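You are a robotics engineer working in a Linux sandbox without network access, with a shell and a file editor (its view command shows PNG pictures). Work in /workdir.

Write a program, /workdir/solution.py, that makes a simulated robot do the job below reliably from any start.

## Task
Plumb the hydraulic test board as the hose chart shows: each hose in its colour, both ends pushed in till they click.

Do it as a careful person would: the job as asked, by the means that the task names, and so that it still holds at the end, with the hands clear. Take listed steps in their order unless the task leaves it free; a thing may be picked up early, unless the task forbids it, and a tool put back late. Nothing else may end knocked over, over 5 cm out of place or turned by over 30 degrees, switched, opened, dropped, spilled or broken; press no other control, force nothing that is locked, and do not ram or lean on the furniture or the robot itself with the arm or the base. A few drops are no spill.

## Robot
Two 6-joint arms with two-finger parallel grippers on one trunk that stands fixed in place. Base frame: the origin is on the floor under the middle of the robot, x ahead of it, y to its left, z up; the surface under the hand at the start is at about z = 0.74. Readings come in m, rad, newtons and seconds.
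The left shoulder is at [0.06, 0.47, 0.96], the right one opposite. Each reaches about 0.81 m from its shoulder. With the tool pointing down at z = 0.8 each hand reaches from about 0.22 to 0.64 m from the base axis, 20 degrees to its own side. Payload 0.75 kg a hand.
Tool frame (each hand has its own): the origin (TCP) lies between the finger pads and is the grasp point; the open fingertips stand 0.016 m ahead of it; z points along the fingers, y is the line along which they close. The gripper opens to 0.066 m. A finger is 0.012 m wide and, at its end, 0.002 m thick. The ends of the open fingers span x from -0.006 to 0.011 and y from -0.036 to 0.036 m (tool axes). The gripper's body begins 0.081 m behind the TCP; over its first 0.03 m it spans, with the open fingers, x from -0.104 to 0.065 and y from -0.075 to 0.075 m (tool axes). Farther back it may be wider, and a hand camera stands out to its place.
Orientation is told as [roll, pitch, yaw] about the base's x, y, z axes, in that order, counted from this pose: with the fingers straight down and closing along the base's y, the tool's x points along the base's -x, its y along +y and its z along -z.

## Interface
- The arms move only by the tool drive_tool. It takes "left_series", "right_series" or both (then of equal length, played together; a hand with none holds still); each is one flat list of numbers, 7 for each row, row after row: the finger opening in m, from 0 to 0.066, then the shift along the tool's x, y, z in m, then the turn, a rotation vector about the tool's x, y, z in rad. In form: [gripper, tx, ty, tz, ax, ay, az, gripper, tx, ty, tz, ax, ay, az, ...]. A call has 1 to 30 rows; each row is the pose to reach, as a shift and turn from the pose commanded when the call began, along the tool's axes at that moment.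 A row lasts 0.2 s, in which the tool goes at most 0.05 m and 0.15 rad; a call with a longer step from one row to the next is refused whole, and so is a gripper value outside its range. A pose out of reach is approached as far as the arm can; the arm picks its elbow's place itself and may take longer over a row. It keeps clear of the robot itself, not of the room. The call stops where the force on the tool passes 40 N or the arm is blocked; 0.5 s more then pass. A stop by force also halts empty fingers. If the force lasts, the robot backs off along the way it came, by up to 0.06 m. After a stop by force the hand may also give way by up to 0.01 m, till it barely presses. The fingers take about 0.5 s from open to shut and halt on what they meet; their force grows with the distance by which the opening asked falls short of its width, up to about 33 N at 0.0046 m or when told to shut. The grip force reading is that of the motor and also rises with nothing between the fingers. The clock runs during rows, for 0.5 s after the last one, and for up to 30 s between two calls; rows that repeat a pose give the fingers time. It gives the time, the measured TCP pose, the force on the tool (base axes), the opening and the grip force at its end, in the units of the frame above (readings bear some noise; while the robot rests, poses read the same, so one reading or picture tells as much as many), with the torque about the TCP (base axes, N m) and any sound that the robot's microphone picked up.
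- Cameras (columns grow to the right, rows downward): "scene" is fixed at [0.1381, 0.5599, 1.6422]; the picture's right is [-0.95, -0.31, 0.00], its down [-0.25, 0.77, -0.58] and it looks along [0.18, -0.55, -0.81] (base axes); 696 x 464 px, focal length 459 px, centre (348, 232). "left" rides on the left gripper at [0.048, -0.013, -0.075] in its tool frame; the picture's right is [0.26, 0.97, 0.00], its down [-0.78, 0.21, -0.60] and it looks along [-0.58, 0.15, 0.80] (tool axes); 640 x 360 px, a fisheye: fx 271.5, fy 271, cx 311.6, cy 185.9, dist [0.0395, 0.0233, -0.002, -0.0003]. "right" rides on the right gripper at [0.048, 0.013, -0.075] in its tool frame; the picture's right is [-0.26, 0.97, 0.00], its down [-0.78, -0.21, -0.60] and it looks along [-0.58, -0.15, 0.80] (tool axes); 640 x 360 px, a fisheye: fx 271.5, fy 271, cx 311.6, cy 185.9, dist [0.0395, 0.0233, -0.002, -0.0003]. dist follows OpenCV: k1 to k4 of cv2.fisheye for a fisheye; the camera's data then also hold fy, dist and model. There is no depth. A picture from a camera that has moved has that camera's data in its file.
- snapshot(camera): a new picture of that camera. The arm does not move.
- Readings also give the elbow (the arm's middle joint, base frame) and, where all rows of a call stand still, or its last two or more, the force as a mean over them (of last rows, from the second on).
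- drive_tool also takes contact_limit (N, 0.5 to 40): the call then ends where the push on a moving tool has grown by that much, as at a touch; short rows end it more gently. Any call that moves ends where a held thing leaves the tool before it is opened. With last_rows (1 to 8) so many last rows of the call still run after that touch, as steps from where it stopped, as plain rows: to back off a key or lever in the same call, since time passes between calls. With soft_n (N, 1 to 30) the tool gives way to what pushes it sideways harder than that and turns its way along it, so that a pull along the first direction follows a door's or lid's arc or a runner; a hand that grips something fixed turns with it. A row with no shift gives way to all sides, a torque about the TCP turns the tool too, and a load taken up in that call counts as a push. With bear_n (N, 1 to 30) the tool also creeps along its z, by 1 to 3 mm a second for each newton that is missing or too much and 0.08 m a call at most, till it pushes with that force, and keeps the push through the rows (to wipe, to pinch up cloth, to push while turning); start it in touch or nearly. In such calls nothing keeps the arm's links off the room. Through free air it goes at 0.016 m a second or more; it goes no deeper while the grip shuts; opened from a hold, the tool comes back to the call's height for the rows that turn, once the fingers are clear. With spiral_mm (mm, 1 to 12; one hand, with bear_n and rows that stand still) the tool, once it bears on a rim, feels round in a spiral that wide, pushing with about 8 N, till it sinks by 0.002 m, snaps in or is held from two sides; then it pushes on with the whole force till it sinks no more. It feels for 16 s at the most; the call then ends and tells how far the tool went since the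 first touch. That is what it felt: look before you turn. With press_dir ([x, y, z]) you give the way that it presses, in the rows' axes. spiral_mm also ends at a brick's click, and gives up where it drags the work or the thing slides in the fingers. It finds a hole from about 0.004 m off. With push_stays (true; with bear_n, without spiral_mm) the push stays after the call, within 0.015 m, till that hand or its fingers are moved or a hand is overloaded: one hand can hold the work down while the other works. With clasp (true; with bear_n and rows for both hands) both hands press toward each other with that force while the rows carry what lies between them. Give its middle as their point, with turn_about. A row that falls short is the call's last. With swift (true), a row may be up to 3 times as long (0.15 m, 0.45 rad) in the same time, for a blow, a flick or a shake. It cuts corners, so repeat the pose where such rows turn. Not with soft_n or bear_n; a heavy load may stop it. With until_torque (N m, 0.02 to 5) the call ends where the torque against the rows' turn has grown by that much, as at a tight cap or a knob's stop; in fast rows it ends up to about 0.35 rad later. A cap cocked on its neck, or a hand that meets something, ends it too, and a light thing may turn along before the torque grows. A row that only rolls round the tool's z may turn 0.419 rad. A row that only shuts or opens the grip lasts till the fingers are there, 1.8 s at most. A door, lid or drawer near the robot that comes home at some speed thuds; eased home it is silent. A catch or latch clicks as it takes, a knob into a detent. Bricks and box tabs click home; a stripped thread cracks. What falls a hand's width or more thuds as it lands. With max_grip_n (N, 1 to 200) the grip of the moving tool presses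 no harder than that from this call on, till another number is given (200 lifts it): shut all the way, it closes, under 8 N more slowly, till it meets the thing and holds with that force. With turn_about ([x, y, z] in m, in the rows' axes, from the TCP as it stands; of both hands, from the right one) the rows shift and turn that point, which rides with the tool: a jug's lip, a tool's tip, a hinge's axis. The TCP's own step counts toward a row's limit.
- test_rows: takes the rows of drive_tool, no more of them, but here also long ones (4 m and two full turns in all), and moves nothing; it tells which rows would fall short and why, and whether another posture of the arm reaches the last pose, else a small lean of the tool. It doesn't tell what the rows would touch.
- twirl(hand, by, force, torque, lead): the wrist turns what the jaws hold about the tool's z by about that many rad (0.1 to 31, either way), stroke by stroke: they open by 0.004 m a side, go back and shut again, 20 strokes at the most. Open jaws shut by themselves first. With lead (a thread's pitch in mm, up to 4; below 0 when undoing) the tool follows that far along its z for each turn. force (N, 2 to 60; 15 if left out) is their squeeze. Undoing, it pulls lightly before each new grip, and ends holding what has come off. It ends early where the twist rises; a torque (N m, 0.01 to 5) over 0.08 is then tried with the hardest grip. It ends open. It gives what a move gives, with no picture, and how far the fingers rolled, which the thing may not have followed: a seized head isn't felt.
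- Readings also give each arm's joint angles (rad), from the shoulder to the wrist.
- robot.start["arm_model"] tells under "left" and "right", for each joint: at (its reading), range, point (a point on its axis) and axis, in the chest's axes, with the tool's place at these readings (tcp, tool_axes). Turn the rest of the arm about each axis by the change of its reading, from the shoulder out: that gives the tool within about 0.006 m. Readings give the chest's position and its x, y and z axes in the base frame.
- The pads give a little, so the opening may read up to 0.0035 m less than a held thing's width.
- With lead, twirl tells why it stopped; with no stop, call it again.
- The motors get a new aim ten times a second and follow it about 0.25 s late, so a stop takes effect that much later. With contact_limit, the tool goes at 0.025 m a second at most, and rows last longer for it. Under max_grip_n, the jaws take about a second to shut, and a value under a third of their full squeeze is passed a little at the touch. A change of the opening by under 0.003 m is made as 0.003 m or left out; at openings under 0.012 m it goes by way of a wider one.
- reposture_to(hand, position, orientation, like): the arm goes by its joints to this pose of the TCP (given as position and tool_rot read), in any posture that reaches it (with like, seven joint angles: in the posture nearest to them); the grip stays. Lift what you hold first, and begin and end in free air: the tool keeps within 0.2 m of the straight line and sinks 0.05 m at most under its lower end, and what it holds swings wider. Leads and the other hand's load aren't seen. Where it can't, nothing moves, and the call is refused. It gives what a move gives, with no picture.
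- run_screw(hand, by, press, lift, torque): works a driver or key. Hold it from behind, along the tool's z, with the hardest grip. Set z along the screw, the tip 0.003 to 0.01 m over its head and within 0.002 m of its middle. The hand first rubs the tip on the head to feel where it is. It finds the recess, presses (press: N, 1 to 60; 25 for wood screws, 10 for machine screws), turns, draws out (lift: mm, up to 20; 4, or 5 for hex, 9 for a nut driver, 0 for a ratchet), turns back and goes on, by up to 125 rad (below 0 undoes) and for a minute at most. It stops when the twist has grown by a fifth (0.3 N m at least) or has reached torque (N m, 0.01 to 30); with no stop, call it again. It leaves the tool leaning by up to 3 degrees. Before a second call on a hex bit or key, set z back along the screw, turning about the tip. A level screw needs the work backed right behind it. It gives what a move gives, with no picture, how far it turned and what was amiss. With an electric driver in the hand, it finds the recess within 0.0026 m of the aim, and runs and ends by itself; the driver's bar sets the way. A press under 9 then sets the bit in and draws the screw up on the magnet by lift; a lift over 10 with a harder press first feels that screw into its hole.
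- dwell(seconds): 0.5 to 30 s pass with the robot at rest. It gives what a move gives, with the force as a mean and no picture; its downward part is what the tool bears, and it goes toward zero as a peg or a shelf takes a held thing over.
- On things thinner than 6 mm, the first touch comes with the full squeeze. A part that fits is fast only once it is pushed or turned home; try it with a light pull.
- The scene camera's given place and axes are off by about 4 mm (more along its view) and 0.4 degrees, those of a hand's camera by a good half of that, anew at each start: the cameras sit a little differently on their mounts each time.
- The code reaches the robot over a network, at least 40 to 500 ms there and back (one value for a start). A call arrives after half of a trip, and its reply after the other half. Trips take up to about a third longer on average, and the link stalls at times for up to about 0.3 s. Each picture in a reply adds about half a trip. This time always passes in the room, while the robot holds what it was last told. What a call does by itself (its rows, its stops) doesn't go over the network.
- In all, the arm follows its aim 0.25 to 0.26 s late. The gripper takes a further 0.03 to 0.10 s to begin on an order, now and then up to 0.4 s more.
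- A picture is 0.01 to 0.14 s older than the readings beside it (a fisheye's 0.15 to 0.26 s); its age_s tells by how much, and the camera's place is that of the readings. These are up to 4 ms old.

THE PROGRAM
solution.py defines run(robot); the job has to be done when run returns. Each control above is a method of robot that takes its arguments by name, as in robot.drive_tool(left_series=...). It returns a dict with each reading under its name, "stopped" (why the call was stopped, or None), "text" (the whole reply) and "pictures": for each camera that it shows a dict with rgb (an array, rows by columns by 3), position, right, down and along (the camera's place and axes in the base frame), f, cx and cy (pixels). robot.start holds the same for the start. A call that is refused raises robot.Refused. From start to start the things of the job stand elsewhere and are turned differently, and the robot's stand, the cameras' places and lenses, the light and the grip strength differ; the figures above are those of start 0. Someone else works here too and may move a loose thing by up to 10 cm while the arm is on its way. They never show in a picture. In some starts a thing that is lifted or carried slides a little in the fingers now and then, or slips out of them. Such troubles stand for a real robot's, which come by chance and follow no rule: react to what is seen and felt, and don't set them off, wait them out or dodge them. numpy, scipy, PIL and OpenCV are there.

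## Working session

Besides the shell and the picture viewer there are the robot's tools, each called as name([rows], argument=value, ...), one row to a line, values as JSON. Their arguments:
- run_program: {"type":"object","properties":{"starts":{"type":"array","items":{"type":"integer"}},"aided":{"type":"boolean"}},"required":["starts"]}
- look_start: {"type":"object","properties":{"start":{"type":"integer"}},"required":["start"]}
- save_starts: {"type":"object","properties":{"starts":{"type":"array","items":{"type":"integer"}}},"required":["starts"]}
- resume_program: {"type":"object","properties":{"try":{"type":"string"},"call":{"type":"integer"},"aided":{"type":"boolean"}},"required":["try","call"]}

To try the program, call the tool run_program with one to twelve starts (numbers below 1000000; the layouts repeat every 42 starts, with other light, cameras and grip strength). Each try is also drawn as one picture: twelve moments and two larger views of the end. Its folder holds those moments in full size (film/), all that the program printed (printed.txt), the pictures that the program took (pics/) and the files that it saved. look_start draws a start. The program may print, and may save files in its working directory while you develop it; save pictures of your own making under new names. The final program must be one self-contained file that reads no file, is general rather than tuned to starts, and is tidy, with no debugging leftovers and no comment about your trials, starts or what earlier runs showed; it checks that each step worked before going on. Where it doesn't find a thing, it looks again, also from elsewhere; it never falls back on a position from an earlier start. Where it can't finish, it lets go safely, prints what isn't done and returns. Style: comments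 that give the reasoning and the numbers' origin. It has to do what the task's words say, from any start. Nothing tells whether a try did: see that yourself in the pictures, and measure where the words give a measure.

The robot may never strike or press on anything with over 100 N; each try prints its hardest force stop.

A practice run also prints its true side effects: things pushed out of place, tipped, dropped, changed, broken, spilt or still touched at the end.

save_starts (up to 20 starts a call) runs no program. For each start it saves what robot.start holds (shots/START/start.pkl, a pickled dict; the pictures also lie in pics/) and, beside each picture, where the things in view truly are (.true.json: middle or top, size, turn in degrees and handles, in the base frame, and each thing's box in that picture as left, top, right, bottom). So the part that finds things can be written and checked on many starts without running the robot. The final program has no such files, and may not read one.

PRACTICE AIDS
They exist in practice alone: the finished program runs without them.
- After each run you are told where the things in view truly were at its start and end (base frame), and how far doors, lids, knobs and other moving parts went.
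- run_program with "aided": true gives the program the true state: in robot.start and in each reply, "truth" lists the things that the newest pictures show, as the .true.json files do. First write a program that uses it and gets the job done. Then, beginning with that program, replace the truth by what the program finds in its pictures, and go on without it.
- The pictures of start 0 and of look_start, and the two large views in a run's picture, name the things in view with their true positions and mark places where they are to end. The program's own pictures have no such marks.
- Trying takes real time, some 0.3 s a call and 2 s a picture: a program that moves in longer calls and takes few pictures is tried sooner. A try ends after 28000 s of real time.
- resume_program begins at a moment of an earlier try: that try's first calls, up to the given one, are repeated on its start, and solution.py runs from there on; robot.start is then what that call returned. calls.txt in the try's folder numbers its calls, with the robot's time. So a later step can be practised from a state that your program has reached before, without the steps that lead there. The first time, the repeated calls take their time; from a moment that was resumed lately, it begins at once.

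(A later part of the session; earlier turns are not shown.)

View /workdir/v/m220a.png

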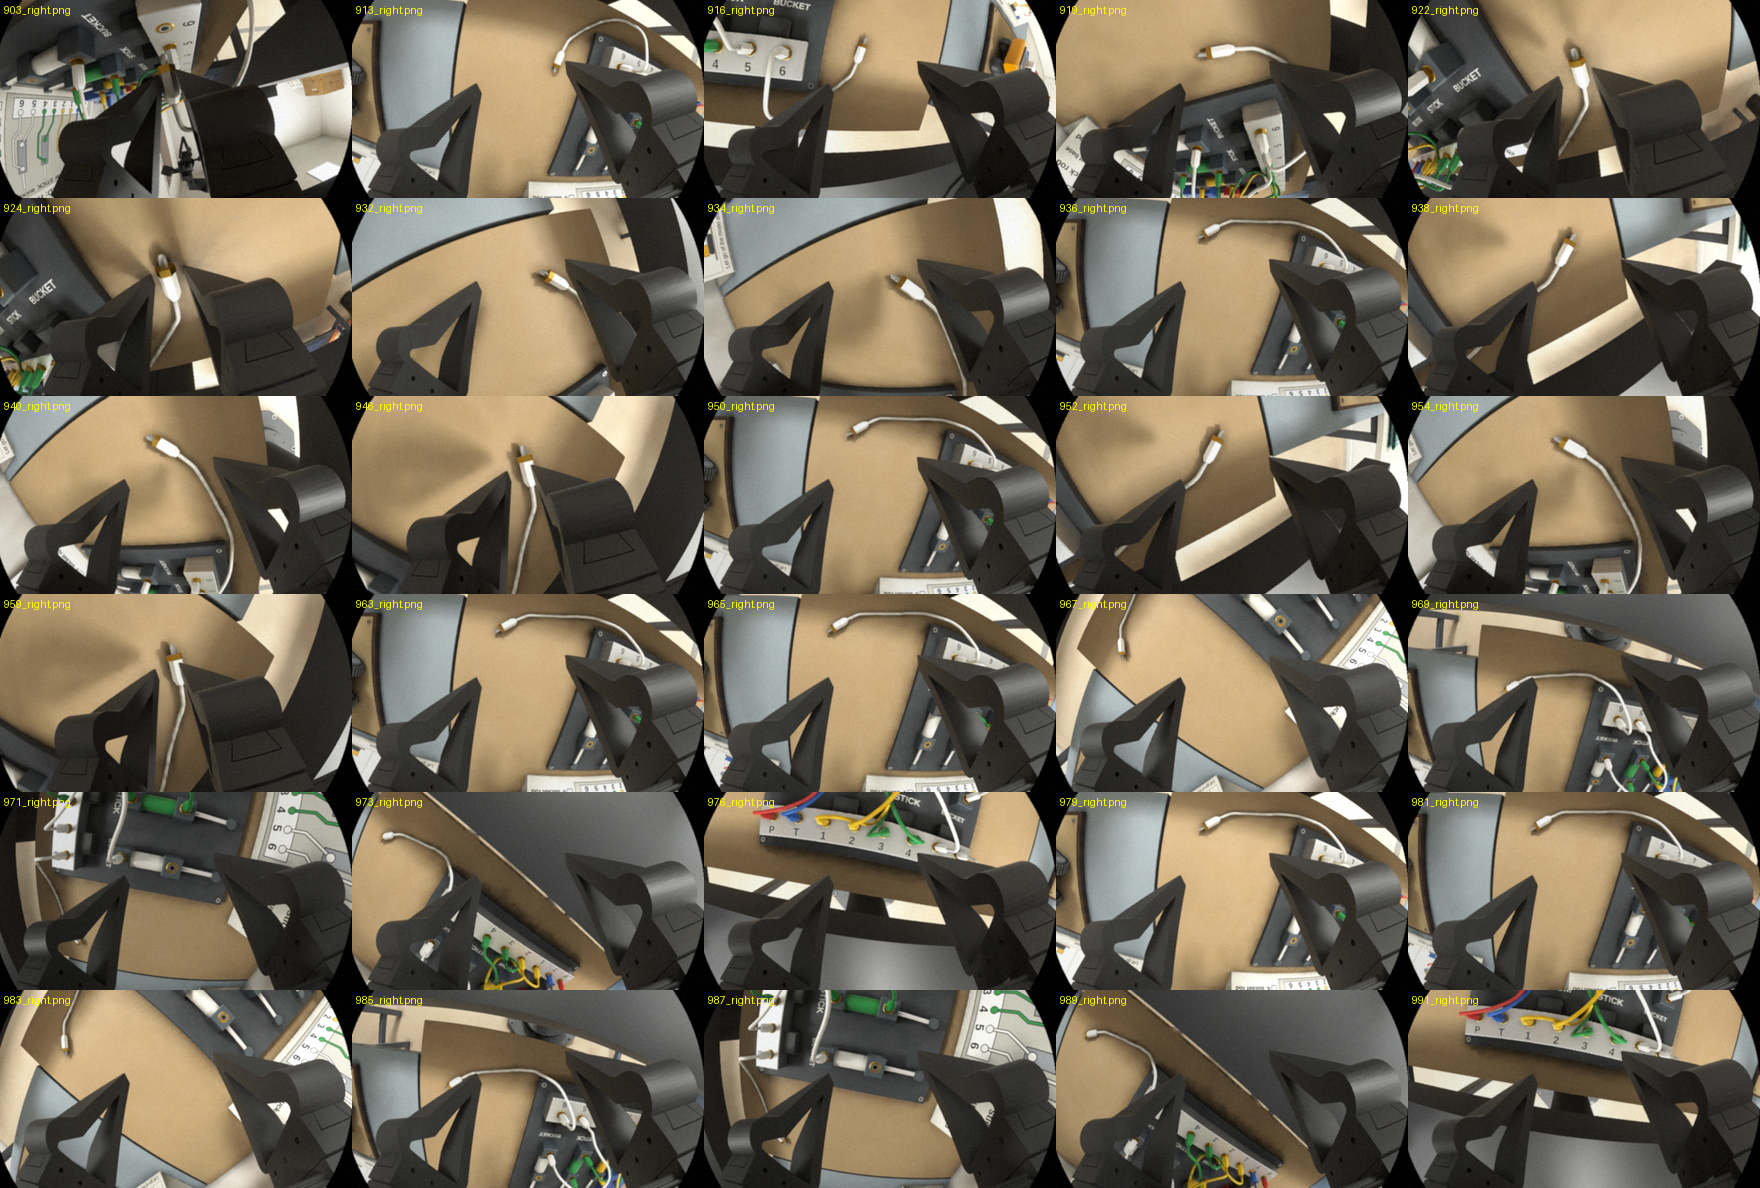

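View /workdir/v/m220b.png

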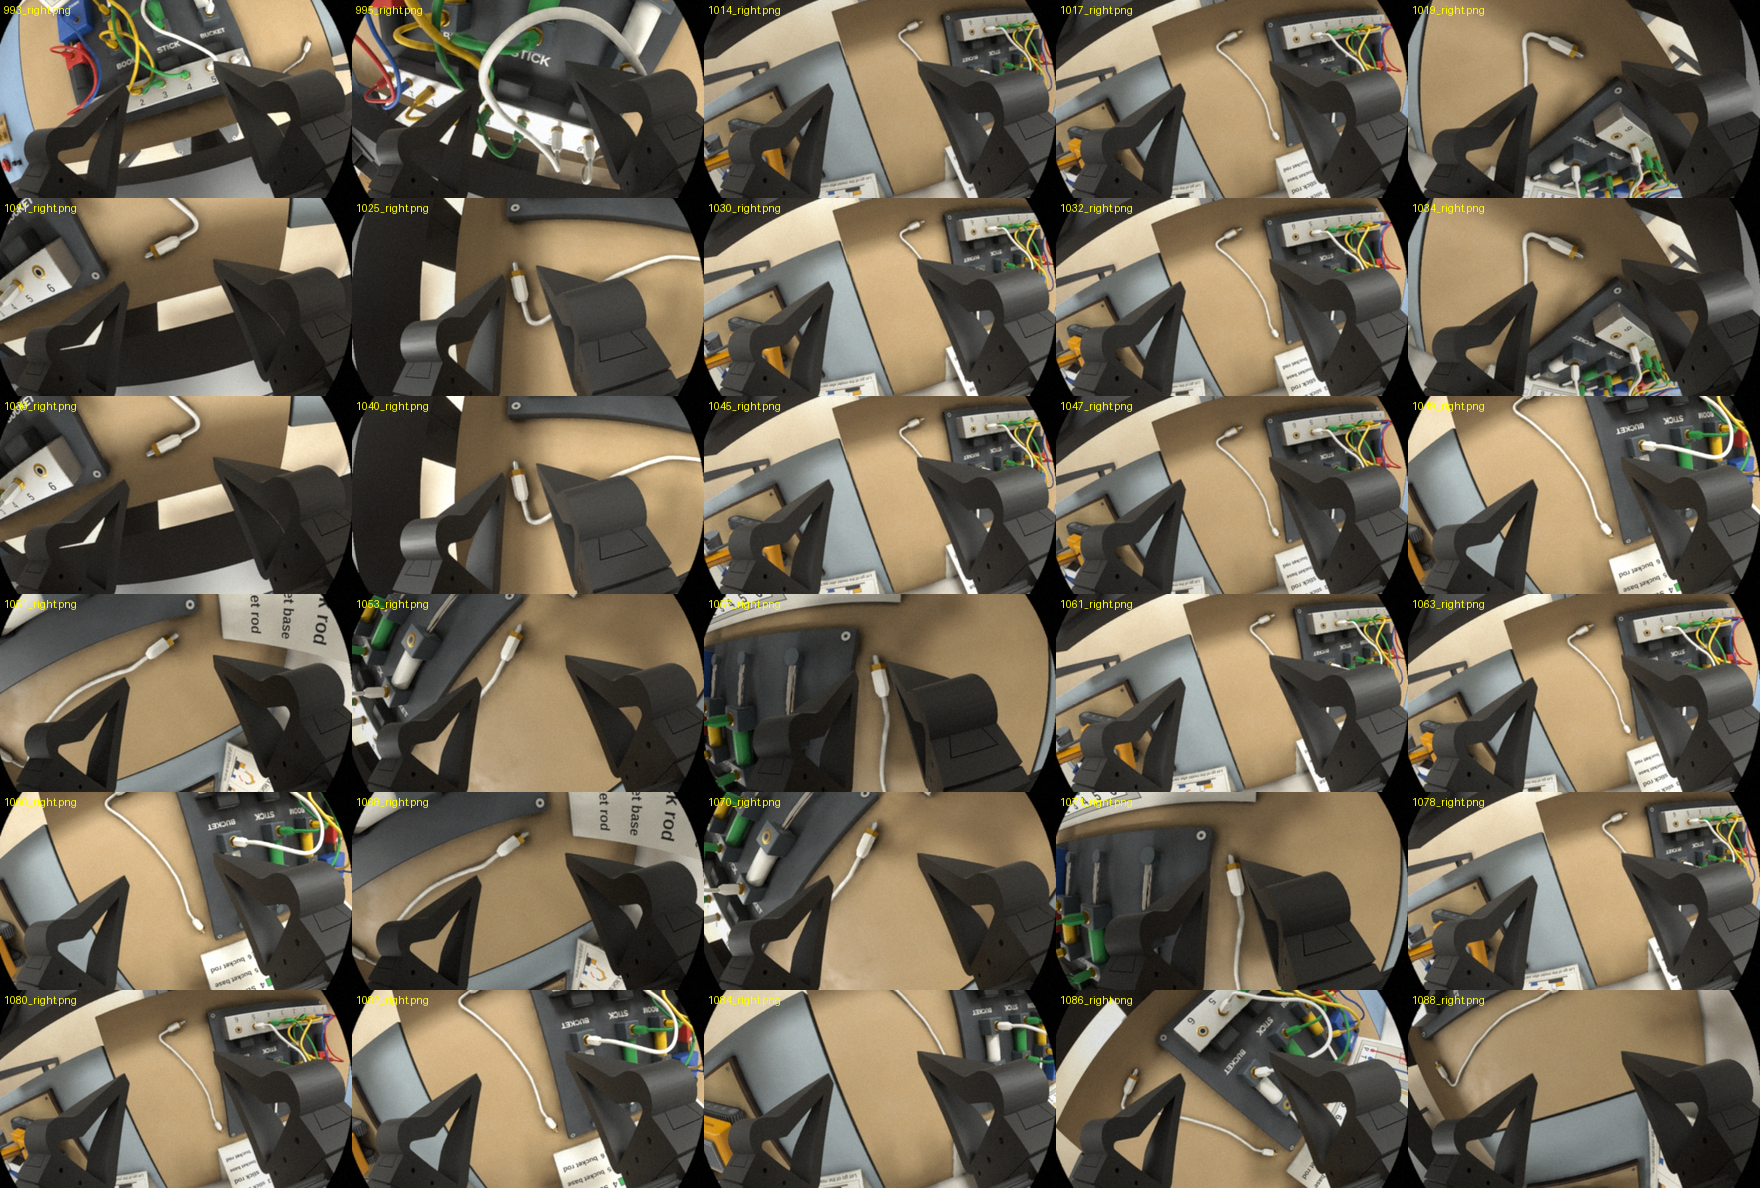

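```bash
cd /workdir; md5sum solution.py dev/final_C.py; ls v/e?.png; ls runs | tail -15
```

```text
51b957f327193d22b57d95ffefbcbbd2  solution.py
51b957f327193d22b57d95ffefbcbbd2  dev/final_C.py
v/eA.png
v/eB.png
v/eC.png
v/eD.png
051_start29
051_start40
051_start41
053_start211
053_start213
053_start215
053_start217
053_start220
053_start222
053_start224
053_start225
053_start226
053_start227
053_start233
053_start237
```

View /workdir/v/eA.png

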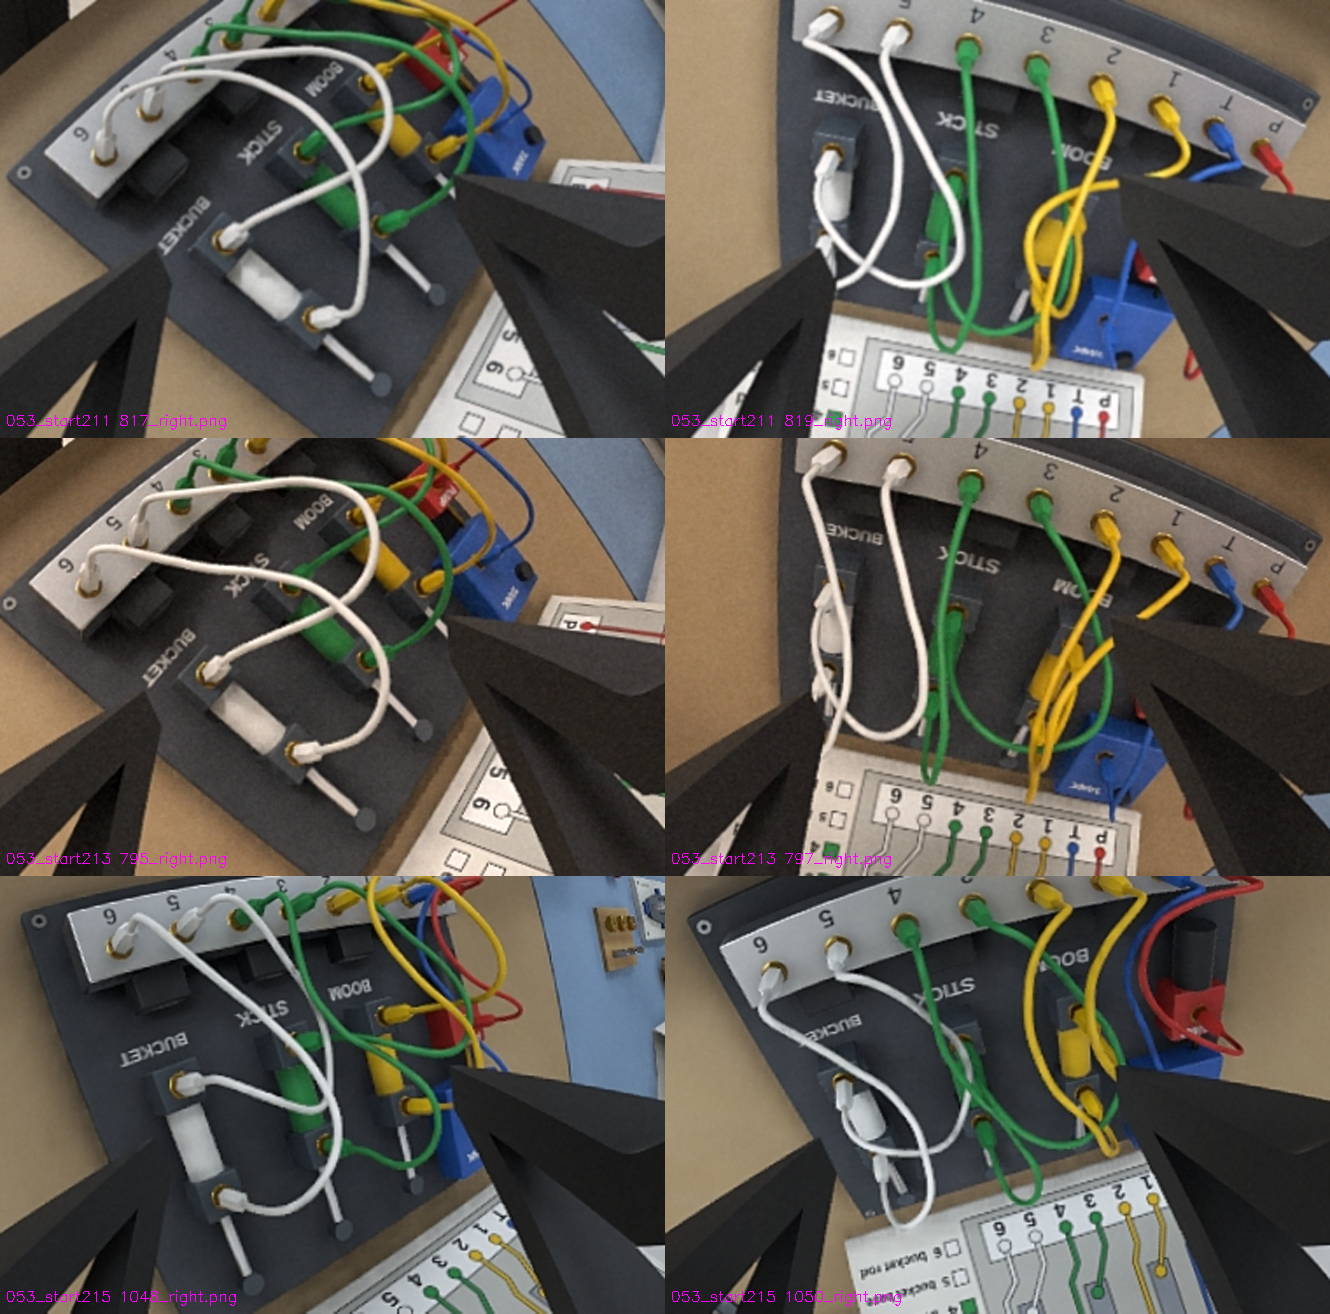

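View /workdir/v/eB.png

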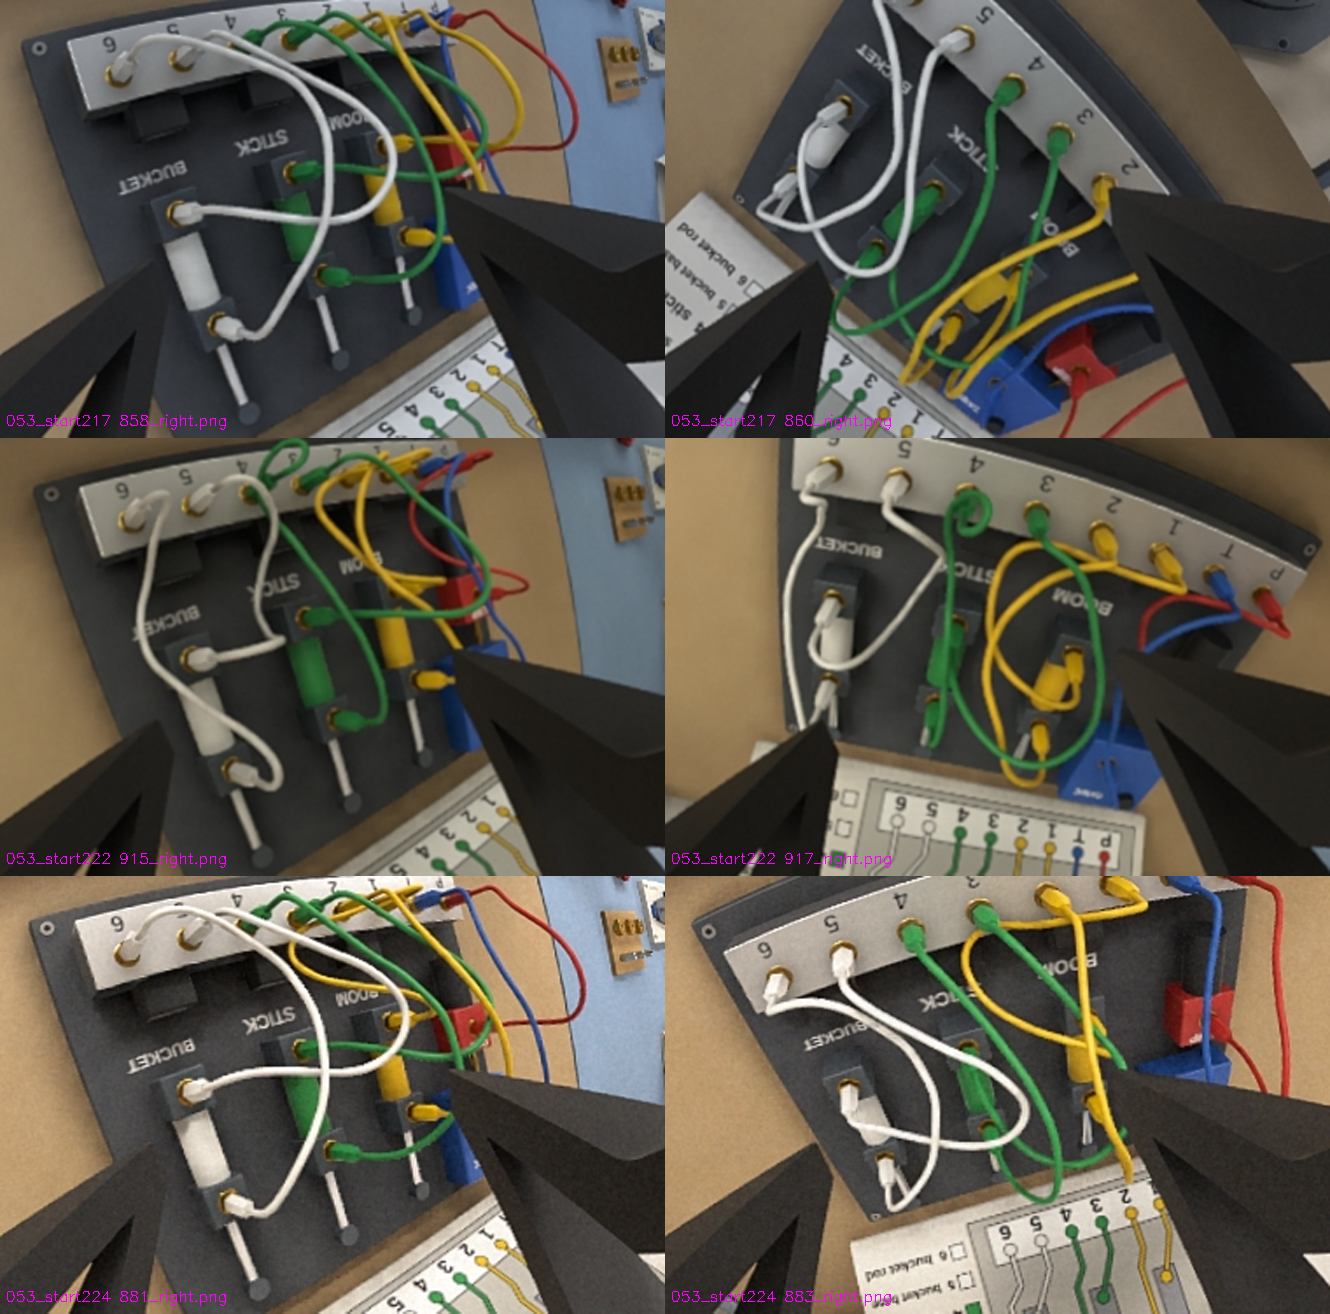

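View /workdir/v/eC.png

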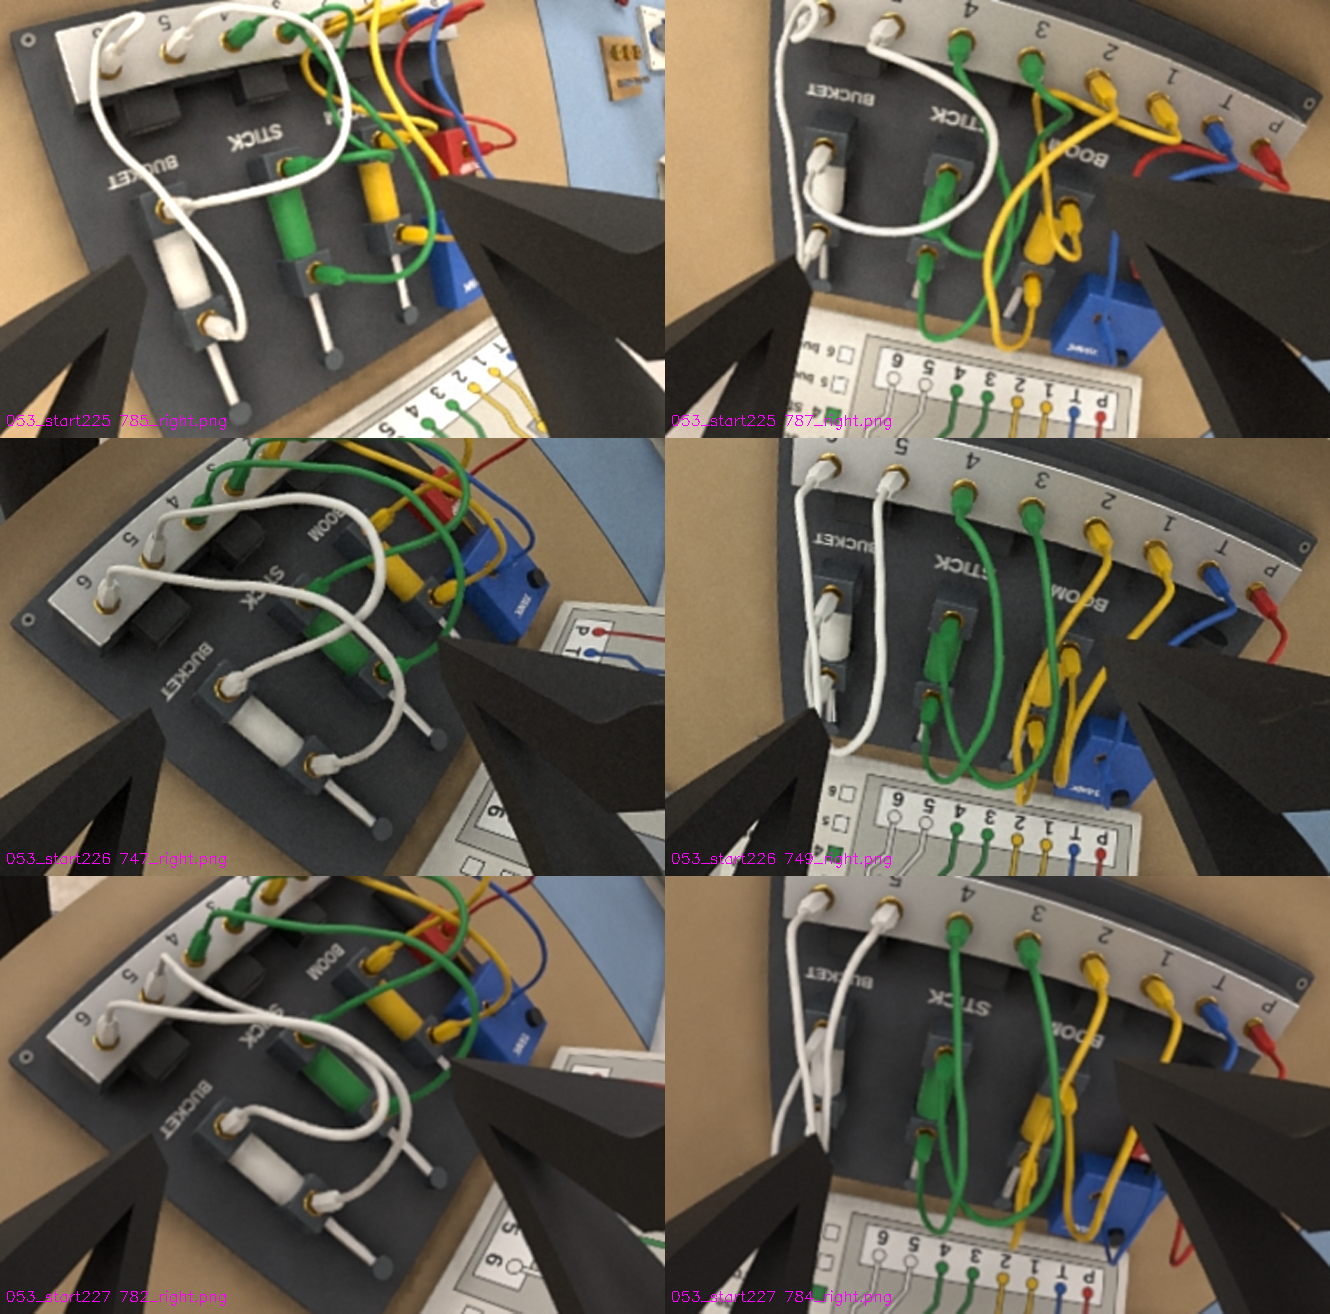

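```bash
cd /workdir; cat dev/mont.py | head -40; ls runs/053_start227/pics/*right.png | tail -32; head -c 2500 runs/053_start227/printed.txt; echo; ls runs/053_start227 runs/053_start227/film
```

```text
import sys
from PIL import Image, ImageDraw
def mont(files,out,cols=2,scale=1.5,crop=None):
    ims=[]
    for f in files:
        im=Image.open(f).convert('RGB') if isinstance(f,str) else Image.fromarray(f)
        if crop: im=im.crop(crop)
        im=im.resize((int(im.width*scale),int(im.height*scale)),Image.LANCZOS)
        if isinstance(f,str): ImageDraw.Draw(im).text((4,4),f.split('/')[-1],fill=(255,255,0))
        ims.append(im)
    w=max(i.width for i in ims);h=max(i.height for i in ims)
    W=Image.new('RGB',(w*cols,h*((len(ims)+cols-1)//cols)))
    for k,i in enumerate(ims): W.paste(i,((k%cols)*w,(k//cols)*h))
    W.save(out)
if __name__=='__main__':
    mont(sys.argv[4:],sys.argv[1],int(sys.argv[2]),float(sys.argv[3]))
runs/053_start227/pics/651_right.png
runs/053_start227/pics/653_right.png
runs/053_start227/pics/655_right.png
runs/053_start227/pics/660_right.png
runs/053_start227/pics/668_right.png
runs/053_start227/pics/670_right.png
runs/053_start227/pics/673_right.png
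runs/053_start227/pics/675_right.png
runs/053_start227/pics/677_right.png
runs/053_start227/pics/679_right.png
runs/053_start227/pics/689_right.png
runs/053_start227/pics/699_right.png
runs/053_start227/pics/701_right.png
runs/053_start227/pics/703_right.png
runs/053_start227/pics/706_right.png
runs/053_start227/pics/708_right.png
runs/053_start227/pics/713_right.png
runs/053_start227/pics/721_right.png
runs/053_start227/pics/723_right.png
runs/053_start227/pics/725_right.png
runs/053_start227/pics/727_right.png
runs/053_start227/pics/729_right.png
runs/053_start227/pics/731_right.png
runs/053_start227/pics/741_right.png
runs/053_start227/pics/752_right.png
runs/053_start227/pics/754_right.png
runs/053_start227/pics/757_right.png
runs/053_start227/pics/759_right.png
runs/053_start227/pics/761_right.png
runs/053_start227/pics/767_right.png
runs/053_start227/pics/782_right.png
runs/053_start227/pics/784_right.png
A yellow plug has clicked into port 2.
A yellow plug has clicked into port boom rod.
A yellow plug has clicked into port 1.
A yellow plug has clicked into port boom base.
A blue plug has clicked into port T.
A blue plug has clicked into port tank.
A red plug has clicked into port P.
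A red plug has clicked into port pump.
A green plug has clicked into port 3.
A green plug has clicked into port stick base.
A green plug has clicked into port 4.
A green plug has clicked into port stick rod.
A white plug has clicked into port 5.
A white plug has clicked into port bucket base.
A white plug has clicked into port 6.
A white plug has clicked into port bucket rod.
All hoses are in, and each end has clicked.

runs/053_start227:
calls.txt
film
film.png
pics
printed.txt
solution.py

runs/053_start227/film:
00_0s.png
01_57s.png
02_96s.png
03_160s.png
04_252s.png
05_395s.png
06_551s.png
07_763s.png
08_943s.png
09_1168s.png
10_1365s.png
11_1611s.png
```

```bash
cd /workdir; wc -l solution.py; grep -n "def take" -A95 solution.py | head -220
```

```text
1952 solution.py
1316:    def take(self, colour, plug, views, posture, opening, firm, values):
1317-        arm = self.arm
1318-        fingers = chain(arm.shoulder, posture)[3][:, 1]
1319-        above = unit(UP - fingers[2] * fingers)             # the fingers straddle the plug all this way
1320-        if not self.room.travel(arm, self.shifted(posture, 0.025 * above), opening=opening, rest=SETTLE):
1321-            return
1322-        views.append(arm.look())
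1323-        plug = refine_plug(views, colour, plug, 0.0012, 0.04, self.ill_placed)
1324-        now = plug_scores(views[-1:], colour, plug.tip[None], plug.axis[None], plug.roll, 0.001)[0]
1325-        if now < 0.65 * plug.score:                         # it is no longer where it was
1326-            return
1327-        position, axes = (v[0] for v in grasp_poses(plug, *values))
1328-        arm.move(arm.posture(position, axes), pace=0.006, rest=SETTLE)
1329-        miss = position - arm.pose[0]
1330-        if norm(miss[:2]) > 0.002 or not -0.004 < miss[2] < 0.002:
1331-            arm.move(arm.posture(position + 0.012 * above, axes), pace=0.012, rest=0, learn=False)
1332-            arm.move(arm.posture(position + miss * [0.7, 0.7, 0.4], axes), pace=0.005, rest=SETTLE, learn=False)
1333-        views.append(arm.look())
1334-        plug = refine_plug(views, colour, plug, 0.001, 0.03, self.ill_placed)
1335-        position, axes = views[-1].tool
1336-        arm.grip(0)
1337-        # The pads draw the plug onto their middle plane.
1338-        self.held = Plug((plug.tip - position) @ axes * [1, 0, 1], plug.axis @ axes * [1, 0, 1], roll=plug.roll)
1339-        self.colour, self.firm = colour, firm and self.holds_firmly()
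1340-        if not 0.001 < arm.width < 0.0135:                  # nothing, or a hose along with the plug
1341-            self.let_go(above)
1342-            return
1343-        self.lumps = self.lumps[norm(self.lumps - plug.middle) > 0.025]
1344-        self.resting[colour] = [p for p in self.resting.get(colour, ()) if norm(p.middle - plug.middle) > 0.015]
1345-        self.shift(0.025 * above, rest=0)
1346-        self.still_held()
1347-
1348-    def holds_firmly(self):
1349-        """Whether the pads are well over the plug's body, which reads 0.0105 across its flats."""
1350-        back, deeper, _ = (self.held.tip - PINCH) @ frames(self.held.axis, [1, 0, 0])[:, [2, 0, 1]]
1351-        return self.arm.width > 0.0095 and 0.017 < back < 0.0305 and deeper > -0.0032
1352-
1353-    def still_held(self):
1354-        if self.held and self.arm.width < 0.001:
1355-            print(f"A {self.colour} plug has slipped out of the {self.arm.side} hand.")
1356-            self.held = None
1357-        return self.held is not None
1358-
1359-    def let_go(self, away):
1360-        self.arm.grip(STRADDLE)
1361-        self.held = None
1362-        self.shift(BACK_OFF * away, rest=0)
1363-
1364-    # -------------------------------------------------------------- carrying and laying down
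1365-
1366-    def hang(self, over, pointing, **how):
1367-        """Lift the held end till the other hangs AIRBORNE above `over`.  That one's tip hangs 0.085 m
1368-        behind the held one's, and 0.274 m lower if the held plug is level, less as it points down."""
1369-        swing, dip, roll, short, cost = options(
1370-            both_ways((0, 0), (20, 0.3), (40, 0.8), (70, 2)), [(0, 2), (20 * DEG, 0), (45 * DEG, 0), (65 * DEG, 0)],
1371-            both_ways((0, 0), (25, 0.3), (50, 0.8)), [(0, 0), (0.04, 1.5), (0.08, 3), (0.14, 5)])
1372-        direction = azimuth(pointing) + swing
1373-        axes = dipping(direction, dip)
1374-        tips = over + heading(direction) * (0.085 + short)[:, None] + (AIRBORNE + 0.274 - 0.055 * dip)[:, None] * UP
1375-        _, posture = self.room.best(self.arm, *holding(self.held, tips, axes, downward(axes, roll)), cost,
1376-                                    opening=STRADDLE)
1377-        return posture is not None and self.room.travel(self.arm, posture, self.held, pace=0.025, **how)
1378-
1379-    def peel(self):
1380-        """Lift a free hose toward its far end, unless that leads among the finished ones or out of
1381-        sight.  Drawn away lengthwise, it would drag along any hose that lies across it."""
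1382-        plug = self.carried()
1383-        tail = plug.middle - (HOSE_LENGTH + PLUG_LENGTH) * level(plug.axis)
1384-        out = self.board.from_base(tail)[1] * self.arm.outward
1385-        if abs(out) < 0.5 and (out > 0.16 or not self.room.seated):
1386-            self.hang(tail * [1, 1, 0] + TABLE_Z * UP, plug.axis, rest=3)
1387-        return self.still_held()
1388-
1389-    def dangle(self, over, pointing):
1390-        """Carry a free hose high, and stand its other end on this point.  Tells whether it is still held.
1391-        A hose creeps after the hand with a time constant of 1.5 s, so it gets 3 s to catch up."""
1392-        if self.hang(over, pointing, heights=(1.0, 1.1), rest=15):
1393-            self.shift(AIRBORNE * DOWN, rest=0)
1394-        return self.still_held()
1395-
1396-    def place_for(self, middles, directions, cost):
1397-        """The posture that lays the held plug down at the best of these places, and that plug."""
1398-        cost = cost + 2 * (norm(middles[:, None, :2] - self.awkward[:, :2]) < 0.025).sum(1)
1399-        which, roll, extra = options(list(enumerate(cost)), both_ways((0, 0), (15, 0.3), (30, 0.8), (45, 1.5)))
1400-        axes, middles = heading(directions[which.astype(int)]), middles[which.astype(int)]
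1401-        tips = middles * [1, 1, 0] + np.outer(self.room.ground(middles) + LYING_Z, UP) + axes * PLUG_LENGTH / 2
1402-        # Where the hand has no room to lay it flat, it lets go a little higher up, or tip first.
1403-        for lift, dip in ((0.001, 0), (0.004, 0), (0.008, 0), (0.016, 0), (0.03, 0), (0.01, 30), (0.045, 0), (0.03, 45)):
1404-            tilted = dipping(azimuth(axes), dip * DEG)
1405-            poses = holding(self.held, tips + lift * UP, tilted, downward(tilted, roll))
1406-            index, posture = self.room.best(self.arm, *poses, extra, opening=STRADDLE, finger_room=0)
1407-            if posture is not None:
1408-                return posture, Plug(tips[index], axes[index], 1)
1409-        return None, None
1410-
1411-    def lay(self, middles, directions, cost, tethered=False):
```

```bash
cd /workdir; P=runs/053_start227/pics; python3 dev/mont.py v/m227.png 2 1.1 $P/713_right.png $P/721_right.png $P/723_right.png $P/725_right.png $P/752_right.png $P/767_right.png; ls $P | tail -8; grep -n "def refine_plug" -B2 -A45 solution.py; grep -n "def plug_scores" -A45 solution.py; grep -n "def pick" -A75 solution.py
```

```text
776_left.json
776_left.png
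778_left.json
778_left.png
782_right.json
782_right.png
784_right.json
784_right.png
491-
492-
493:def refine_plug(views, colour, plug, spread, swing, penalty, rounds=12, count=160):
494-    """Cross-entropy search round `plug`: `spread` in metres, `swing` in radians."""
495-    rng = np.random.default_rng(0)
496-    frame = np.linalg.svd(plug.axis[None])[2][1:]
497-    mean = np.r_[plug.middle, 0, 0, plug.roll]
498-    cov = np.diag(np.r_[np.ones(3) * spread, swing, swing, 0.4] ** 2)
499-    floor = np.diag(np.r_[np.ones(3) * 0.0001, 0.004, 0.004, 0.02] ** 2)
500-
501-    def poses(x):
502-        axes = unit(plug.axis + x[:, 3:5] @ frame)
503-        return x[:, :3] + axes * PLUG_LENGTH / 2, axes, x[:, 5]
504-
505-    for k in range(rounds):
506-        x = rng.multivariate_normal(mean, cov + floor, count)
507-        x[0] = mean
508-        tips, axes, rolls = poses(x)
509-        value = plug_scores(views, colour, tips, axes, rolls, max(0.0006, np.max(spread) * 0.7 ** (k + 1)))
510-        value -= penalty(tips, axes)
511-        best = x[np.argsort(-value)[:count // 7]]
512-        cov = 0.35 * cov + 0.65 * (best - mean).T @ (best - mean) / len(best)
513-        mean = best.mean(0)
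514-    tips, axes, rolls = poses(mean[None])
515-    return Plug(tips[0], axes[0], float(plug_scores(views, colour, tips, axes, rolls, 0.0008)[0]), rolls[0])
516-
517-
518-def plug_seeds(view, colour, level):
519-    """Pixels inside patches of the colour that are as thick as a plug and have brass beside them."""
520-    depth = cv2.distanceTransform((view.colour(colour) * view.free > 0.45).astype(np.uint8), cv2.DIST_L2, 5)
521-    brass = cv2.distanceTransform((view.colour("brass") < 0.45).astype(np.uint8), cv2.DIST_L2, 5)
522-    rows, cols = np.nonzero(depth > 1.5)
523-    pixels = np.c_[cols, rows].astype(float)
524-    size = norm(view.on_level(pixels, level) - view.position) / view.focal[0]    # metres a pixel
525-    thick = depth[rows, cols] * size
526-    keep = np.nonzero((thick > 0.0032) & (brass[rows, cols] * size < 0.016) & (size < 0.0018))[0]
527-    seeds = []
528-    for k in keep[np.argsort(-np.minimum(thick[keep], 0.006) + 0.1 * np.abs(brass[rows, cols] * size - 0.008)[keep])]:
529-        if depth[rows[k], cols[k]] > 0:
530-            seeds.append(pixels[k])
531-            cv2.circle(depth, (int(cols[k]), int(rows[k])), int(0.005 / size[k]), 0, -1)
532-    return np.reshape(seeds, (-1, 2))
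533-
534-
535-def find_plugs(views, colour, levels, dips, allowed, penalty, most=6):
536-    """Plugs of a colour whose middle is near one of `levels` and that point down by about one
537-    of `dips`, among the places that `allowed` passes; best first."""
538-    turns = heading(np.arange(18) * 20 * DEG)
485:def plug_scores(views, colour, tips, axes, rolls, blur):
486-    """About 0.8 for a plug in plain view; what is hidden counts as a middling 0.3."""
487-    good, seen = np.sum([outline_fit(v, colour, tips, axes, rolls, blur) for v in views], 0)
488-    whole = OUTLINE[7].sum()
489-    missing = 0.2 * whole + 0.25 * (len(views) * whole - seen)
490-    return (good + 0.3 * missing) / (seen + missing)
491-
492-
493-def refine_plug(views, colour, plug, spread, swing, penalty, rounds=12, count=160):
494-    """Cross-entropy search round `plug`: `spread` in metres, `swing` in radians."""
495-    rng = np.random.default_rng(0)
496-    frame = np.linalg.svd(plug.axis[None])[2][1:]
497-    mean = np.r_[plug.middle, 0, 0, plug.roll]
498-    cov = np.diag(np.r_[np.ones(3) * spread, swing, swing, 0.4] ** 2)
499-    floor = np.diag(np.r_[np.ones(3) * 0.0001, 0.004, 0.004, 0.02] ** 2)
500-
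501-    def poses(x):
502-        axes = unit(plug.axis + x[:, 3:5] @ frame)
503-        return x[:, :3] + axes * PLUG_LENGTH / 2, axes, x[:, 5]
504-
505-    for k in range(rounds):
506-        x = rng.multivariate_normal(mean, cov + floor, count)
507-        x[0] = mean
508-        tips, axes, rolls = poses(x)
509-        value = plug_scores(views, colour, tips, axes, rolls, max(0.0006, np.max(spread) * 0.7 ** (k + 1)))
510-        value -= penalty(tips, axes)
511-        best = x[np.argsort(-value)[:count // 7]]
512-        cov = 0.35 * cov + 0.65 * (best - mean).T @ (best - mean) / len(best)
513-        mean = best.mean(0)
514-    tips, axes, rolls = poses(mean[None])
515-    return Plug(tips[0], axes[0], float(plug_scores(views, colour, tips, axes, rolls, 0.0008)[0]), rolls[0])
516-
517-
518-def plug_seeds(view, colour, level):
519-    """Pixels inside patches of the colour that are as thick as a plug and have brass beside them."""
520-    depth = cv2.distanceTransform((view.colour(colour) * view.free > 0.45).astype(np.uint8), cv2.DIST_L2, 5)
521-    brass = cv2.distanceTransform((view.colour("brass") < 0.45).astype(np.uint8), cv2.DIST_L2, 5)
522-    rows, cols = np.nonzero(depth > 1.5)
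523-    pixels = np.c_[cols, rows].astype(float)
524-    size = norm(view.on_level(pixels, level) - view.position) / view.focal[0]    # metres a pixel
525-    thick = depth[rows, cols] * size
526-    keep = np.nonzero((thick > 0.0032) & (brass[rows, cols] * size < 0.016) & (size < 0.0018))[0]
527-    seeds = []
528-    for k in keep[np.argsort(-np.minimum(thick[keep], 0.006) + 0.1 * np.abs(brass[rows, cols] * size - 0.008)[keep])]:
529-        if depth[rows[k], cols[k]] > 0:
530-            seeds.append(pixels[k])
1303:    def pick(self, colour, plug, firm_grips):
1304-        """Take hold of a plug that was seen about there.  Tells whether the hand went down for it."""
1305-        grasp = self.grasp_for(plug, firm_grips)
1306-        plug, views = self.close_look(colour, plug, grasp[0] if grasp else None)
1307-        trailing, self.room.trailing = self.room.trailing, None     # the fingers go round this hose
1308-        grasp = plug and self.grasp_for(plug, firm_grips, views)
1309-        if grasp:
1310-            self.take(colour, plug, views, *grasp)
1311-            if firm_grips and not (self.held and self.firm):
1312-                self.awkward = np.r_[self.awkward, [plug.middle]]
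1313-        self.room.trailing = None if self.held else trailing
1314-        return bool(grasp)
1315-
1316-    def take(self, colour, plug, views, posture, opening, firm, values):
1317-        arm = self.arm
1318-        fingers = chain(arm.shoulder, posture)[3][:, 1]
1319-        above = unit(UP - fingers[2] * fingers)             # the fingers straddle the plug all this way
1320-        if not self.room.travel(arm, self.shifted(posture, 0.025 * above), opening=opening, rest=SETTLE):
1321-            return
1322-        views.append(arm.look())
1323-        plug = refine_plug(views, colour, plug, 0.0012, 0.04, self.ill_placed)
1324-        now = plug_scores(views[-1:], colour, plug.tip[None], plug.axis[None], plug.roll, 0.001)[0]
1325-        if now < 0.65 * plug.score:                         # it is no longer where it was
1326-            return
1327-        position, axes = (v[0] for v in grasp_poses(plug, *values))
1328-        arm.move(arm.posture(position, axes), pace=0.006, rest=SETTLE)
1329-        miss = position - arm.pose[0]
1330-        if norm(miss[:2]) > 0.002 or not -0.004 < miss[2] < 0.002:
1331-            arm.move(arm.posture(position + 0.012 * above, axes), pace=0.012, rest=0, learn=False)
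1332-            arm.move(arm.posture(position + miss * [0.7, 0.7, 0.4], axes), pace=0.005, rest=SETTLE, learn=False)
1333-        views.append(arm.look())
1334-        plug = refine_plug(views, colour, plug, 0.001, 0.03, self.ill_placed)
1335-        position, axes = views[-1].tool
1336-        arm.grip(0)
1337-        # The pads draw the plug onto their middle plane.
1338-        self.held = Plug((plug.tip - position) @ axes * [1, 0, 1], plug.axis @ axes * [1, 0, 1], roll=plug.roll)
1339-        self.colour, self.firm = colour, firm and self.holds_firmly()
1340-        if not 0.001 < arm.width < 0.0135:                  # nothing, or a hose along with the plug
1341-            self.let_go(above)
1342-            return
1343-        self.lumps = self.lumps[norm(self.lumps - plug.middle) > 0.025]
1344-        self.resting[colour] = [p for p in self.resting.get(colour, ()) if norm(p.middle - plug.middle) > 0.015]
1345-        self.shift(0.025 * above, rest=0)
1346-        self.still_held()
1347-
1348-    def holds_firmly(self):
1349-        """Whether the pads are well over the plug's body, which reads 0.0105 across its flats."""
1350-        back, deeper, _ = (self.held.tip - PINCH) @ frames(self.held.axis, [1, 0, 0])[:, [2, 0, 1]]
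1351-        return self.arm.width > 0.0095 and 0.017 < back < 0.0305 and deeper > -0.0032
1352-
1353-    def still_held(self):
1354-        if self.held and self.arm.width < 0.001:
1355-            print(f"A {self.colour} plug has slipped out of the {self.arm.side} hand.")
1356-            self.held = None
1357-        return self.held is not None
1358-
1359-    def let_go(self, away):
1360-        self.arm.grip(STRADDLE)
1361-        self.held = None
1362-        self.shift(BACK_OFF * away, rest=0)
1363-
1364-    # -------------------------------------------------------------- carrying and laying down
1365-
1366-    def hang(self, over, pointing, **how):
1367-        """Lift the held end till the other hangs AIRBORNE above `over`.  That one's tip hangs 0.085 m
1368-        behind the held one's, and 0.274 m lower if the held plug is level, less as it points down."""
1369-        swing, dip, roll, short, cost = options(
1370-            both_ways((0, 0), (20, 0.3), (40, 0.8), (70, 2)), [(0, 2), (20 * DEG, 0), (45 * DEG, 0), (65 * DEG, 0)],
1371-            both_ways((0, 0), (25, 0.3), (50, 0.8)), [(0, 0), (0.04, 1.5), (0.08, 3), (0.14, 5)])
1372-        direction = azimuth(pointing) + swing
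1373-        axes = dipping(direction, dip)
1374-        tips = over + heading(direction) * (0.085 + short)[:, None] + (AIRBORNE + 0.274 - 0.055 * dip)[:, None] * UP
1375-        _, posture = self.room.best(self.arm, *holding(self.held, tips, axes, downward(axes, roll)), cost,
1376-                                    opening=STRADDLE)
1377-        return posture is not None and self.room.travel(self.arm, posture, self.held, pace=0.025, **how)
1378-
```

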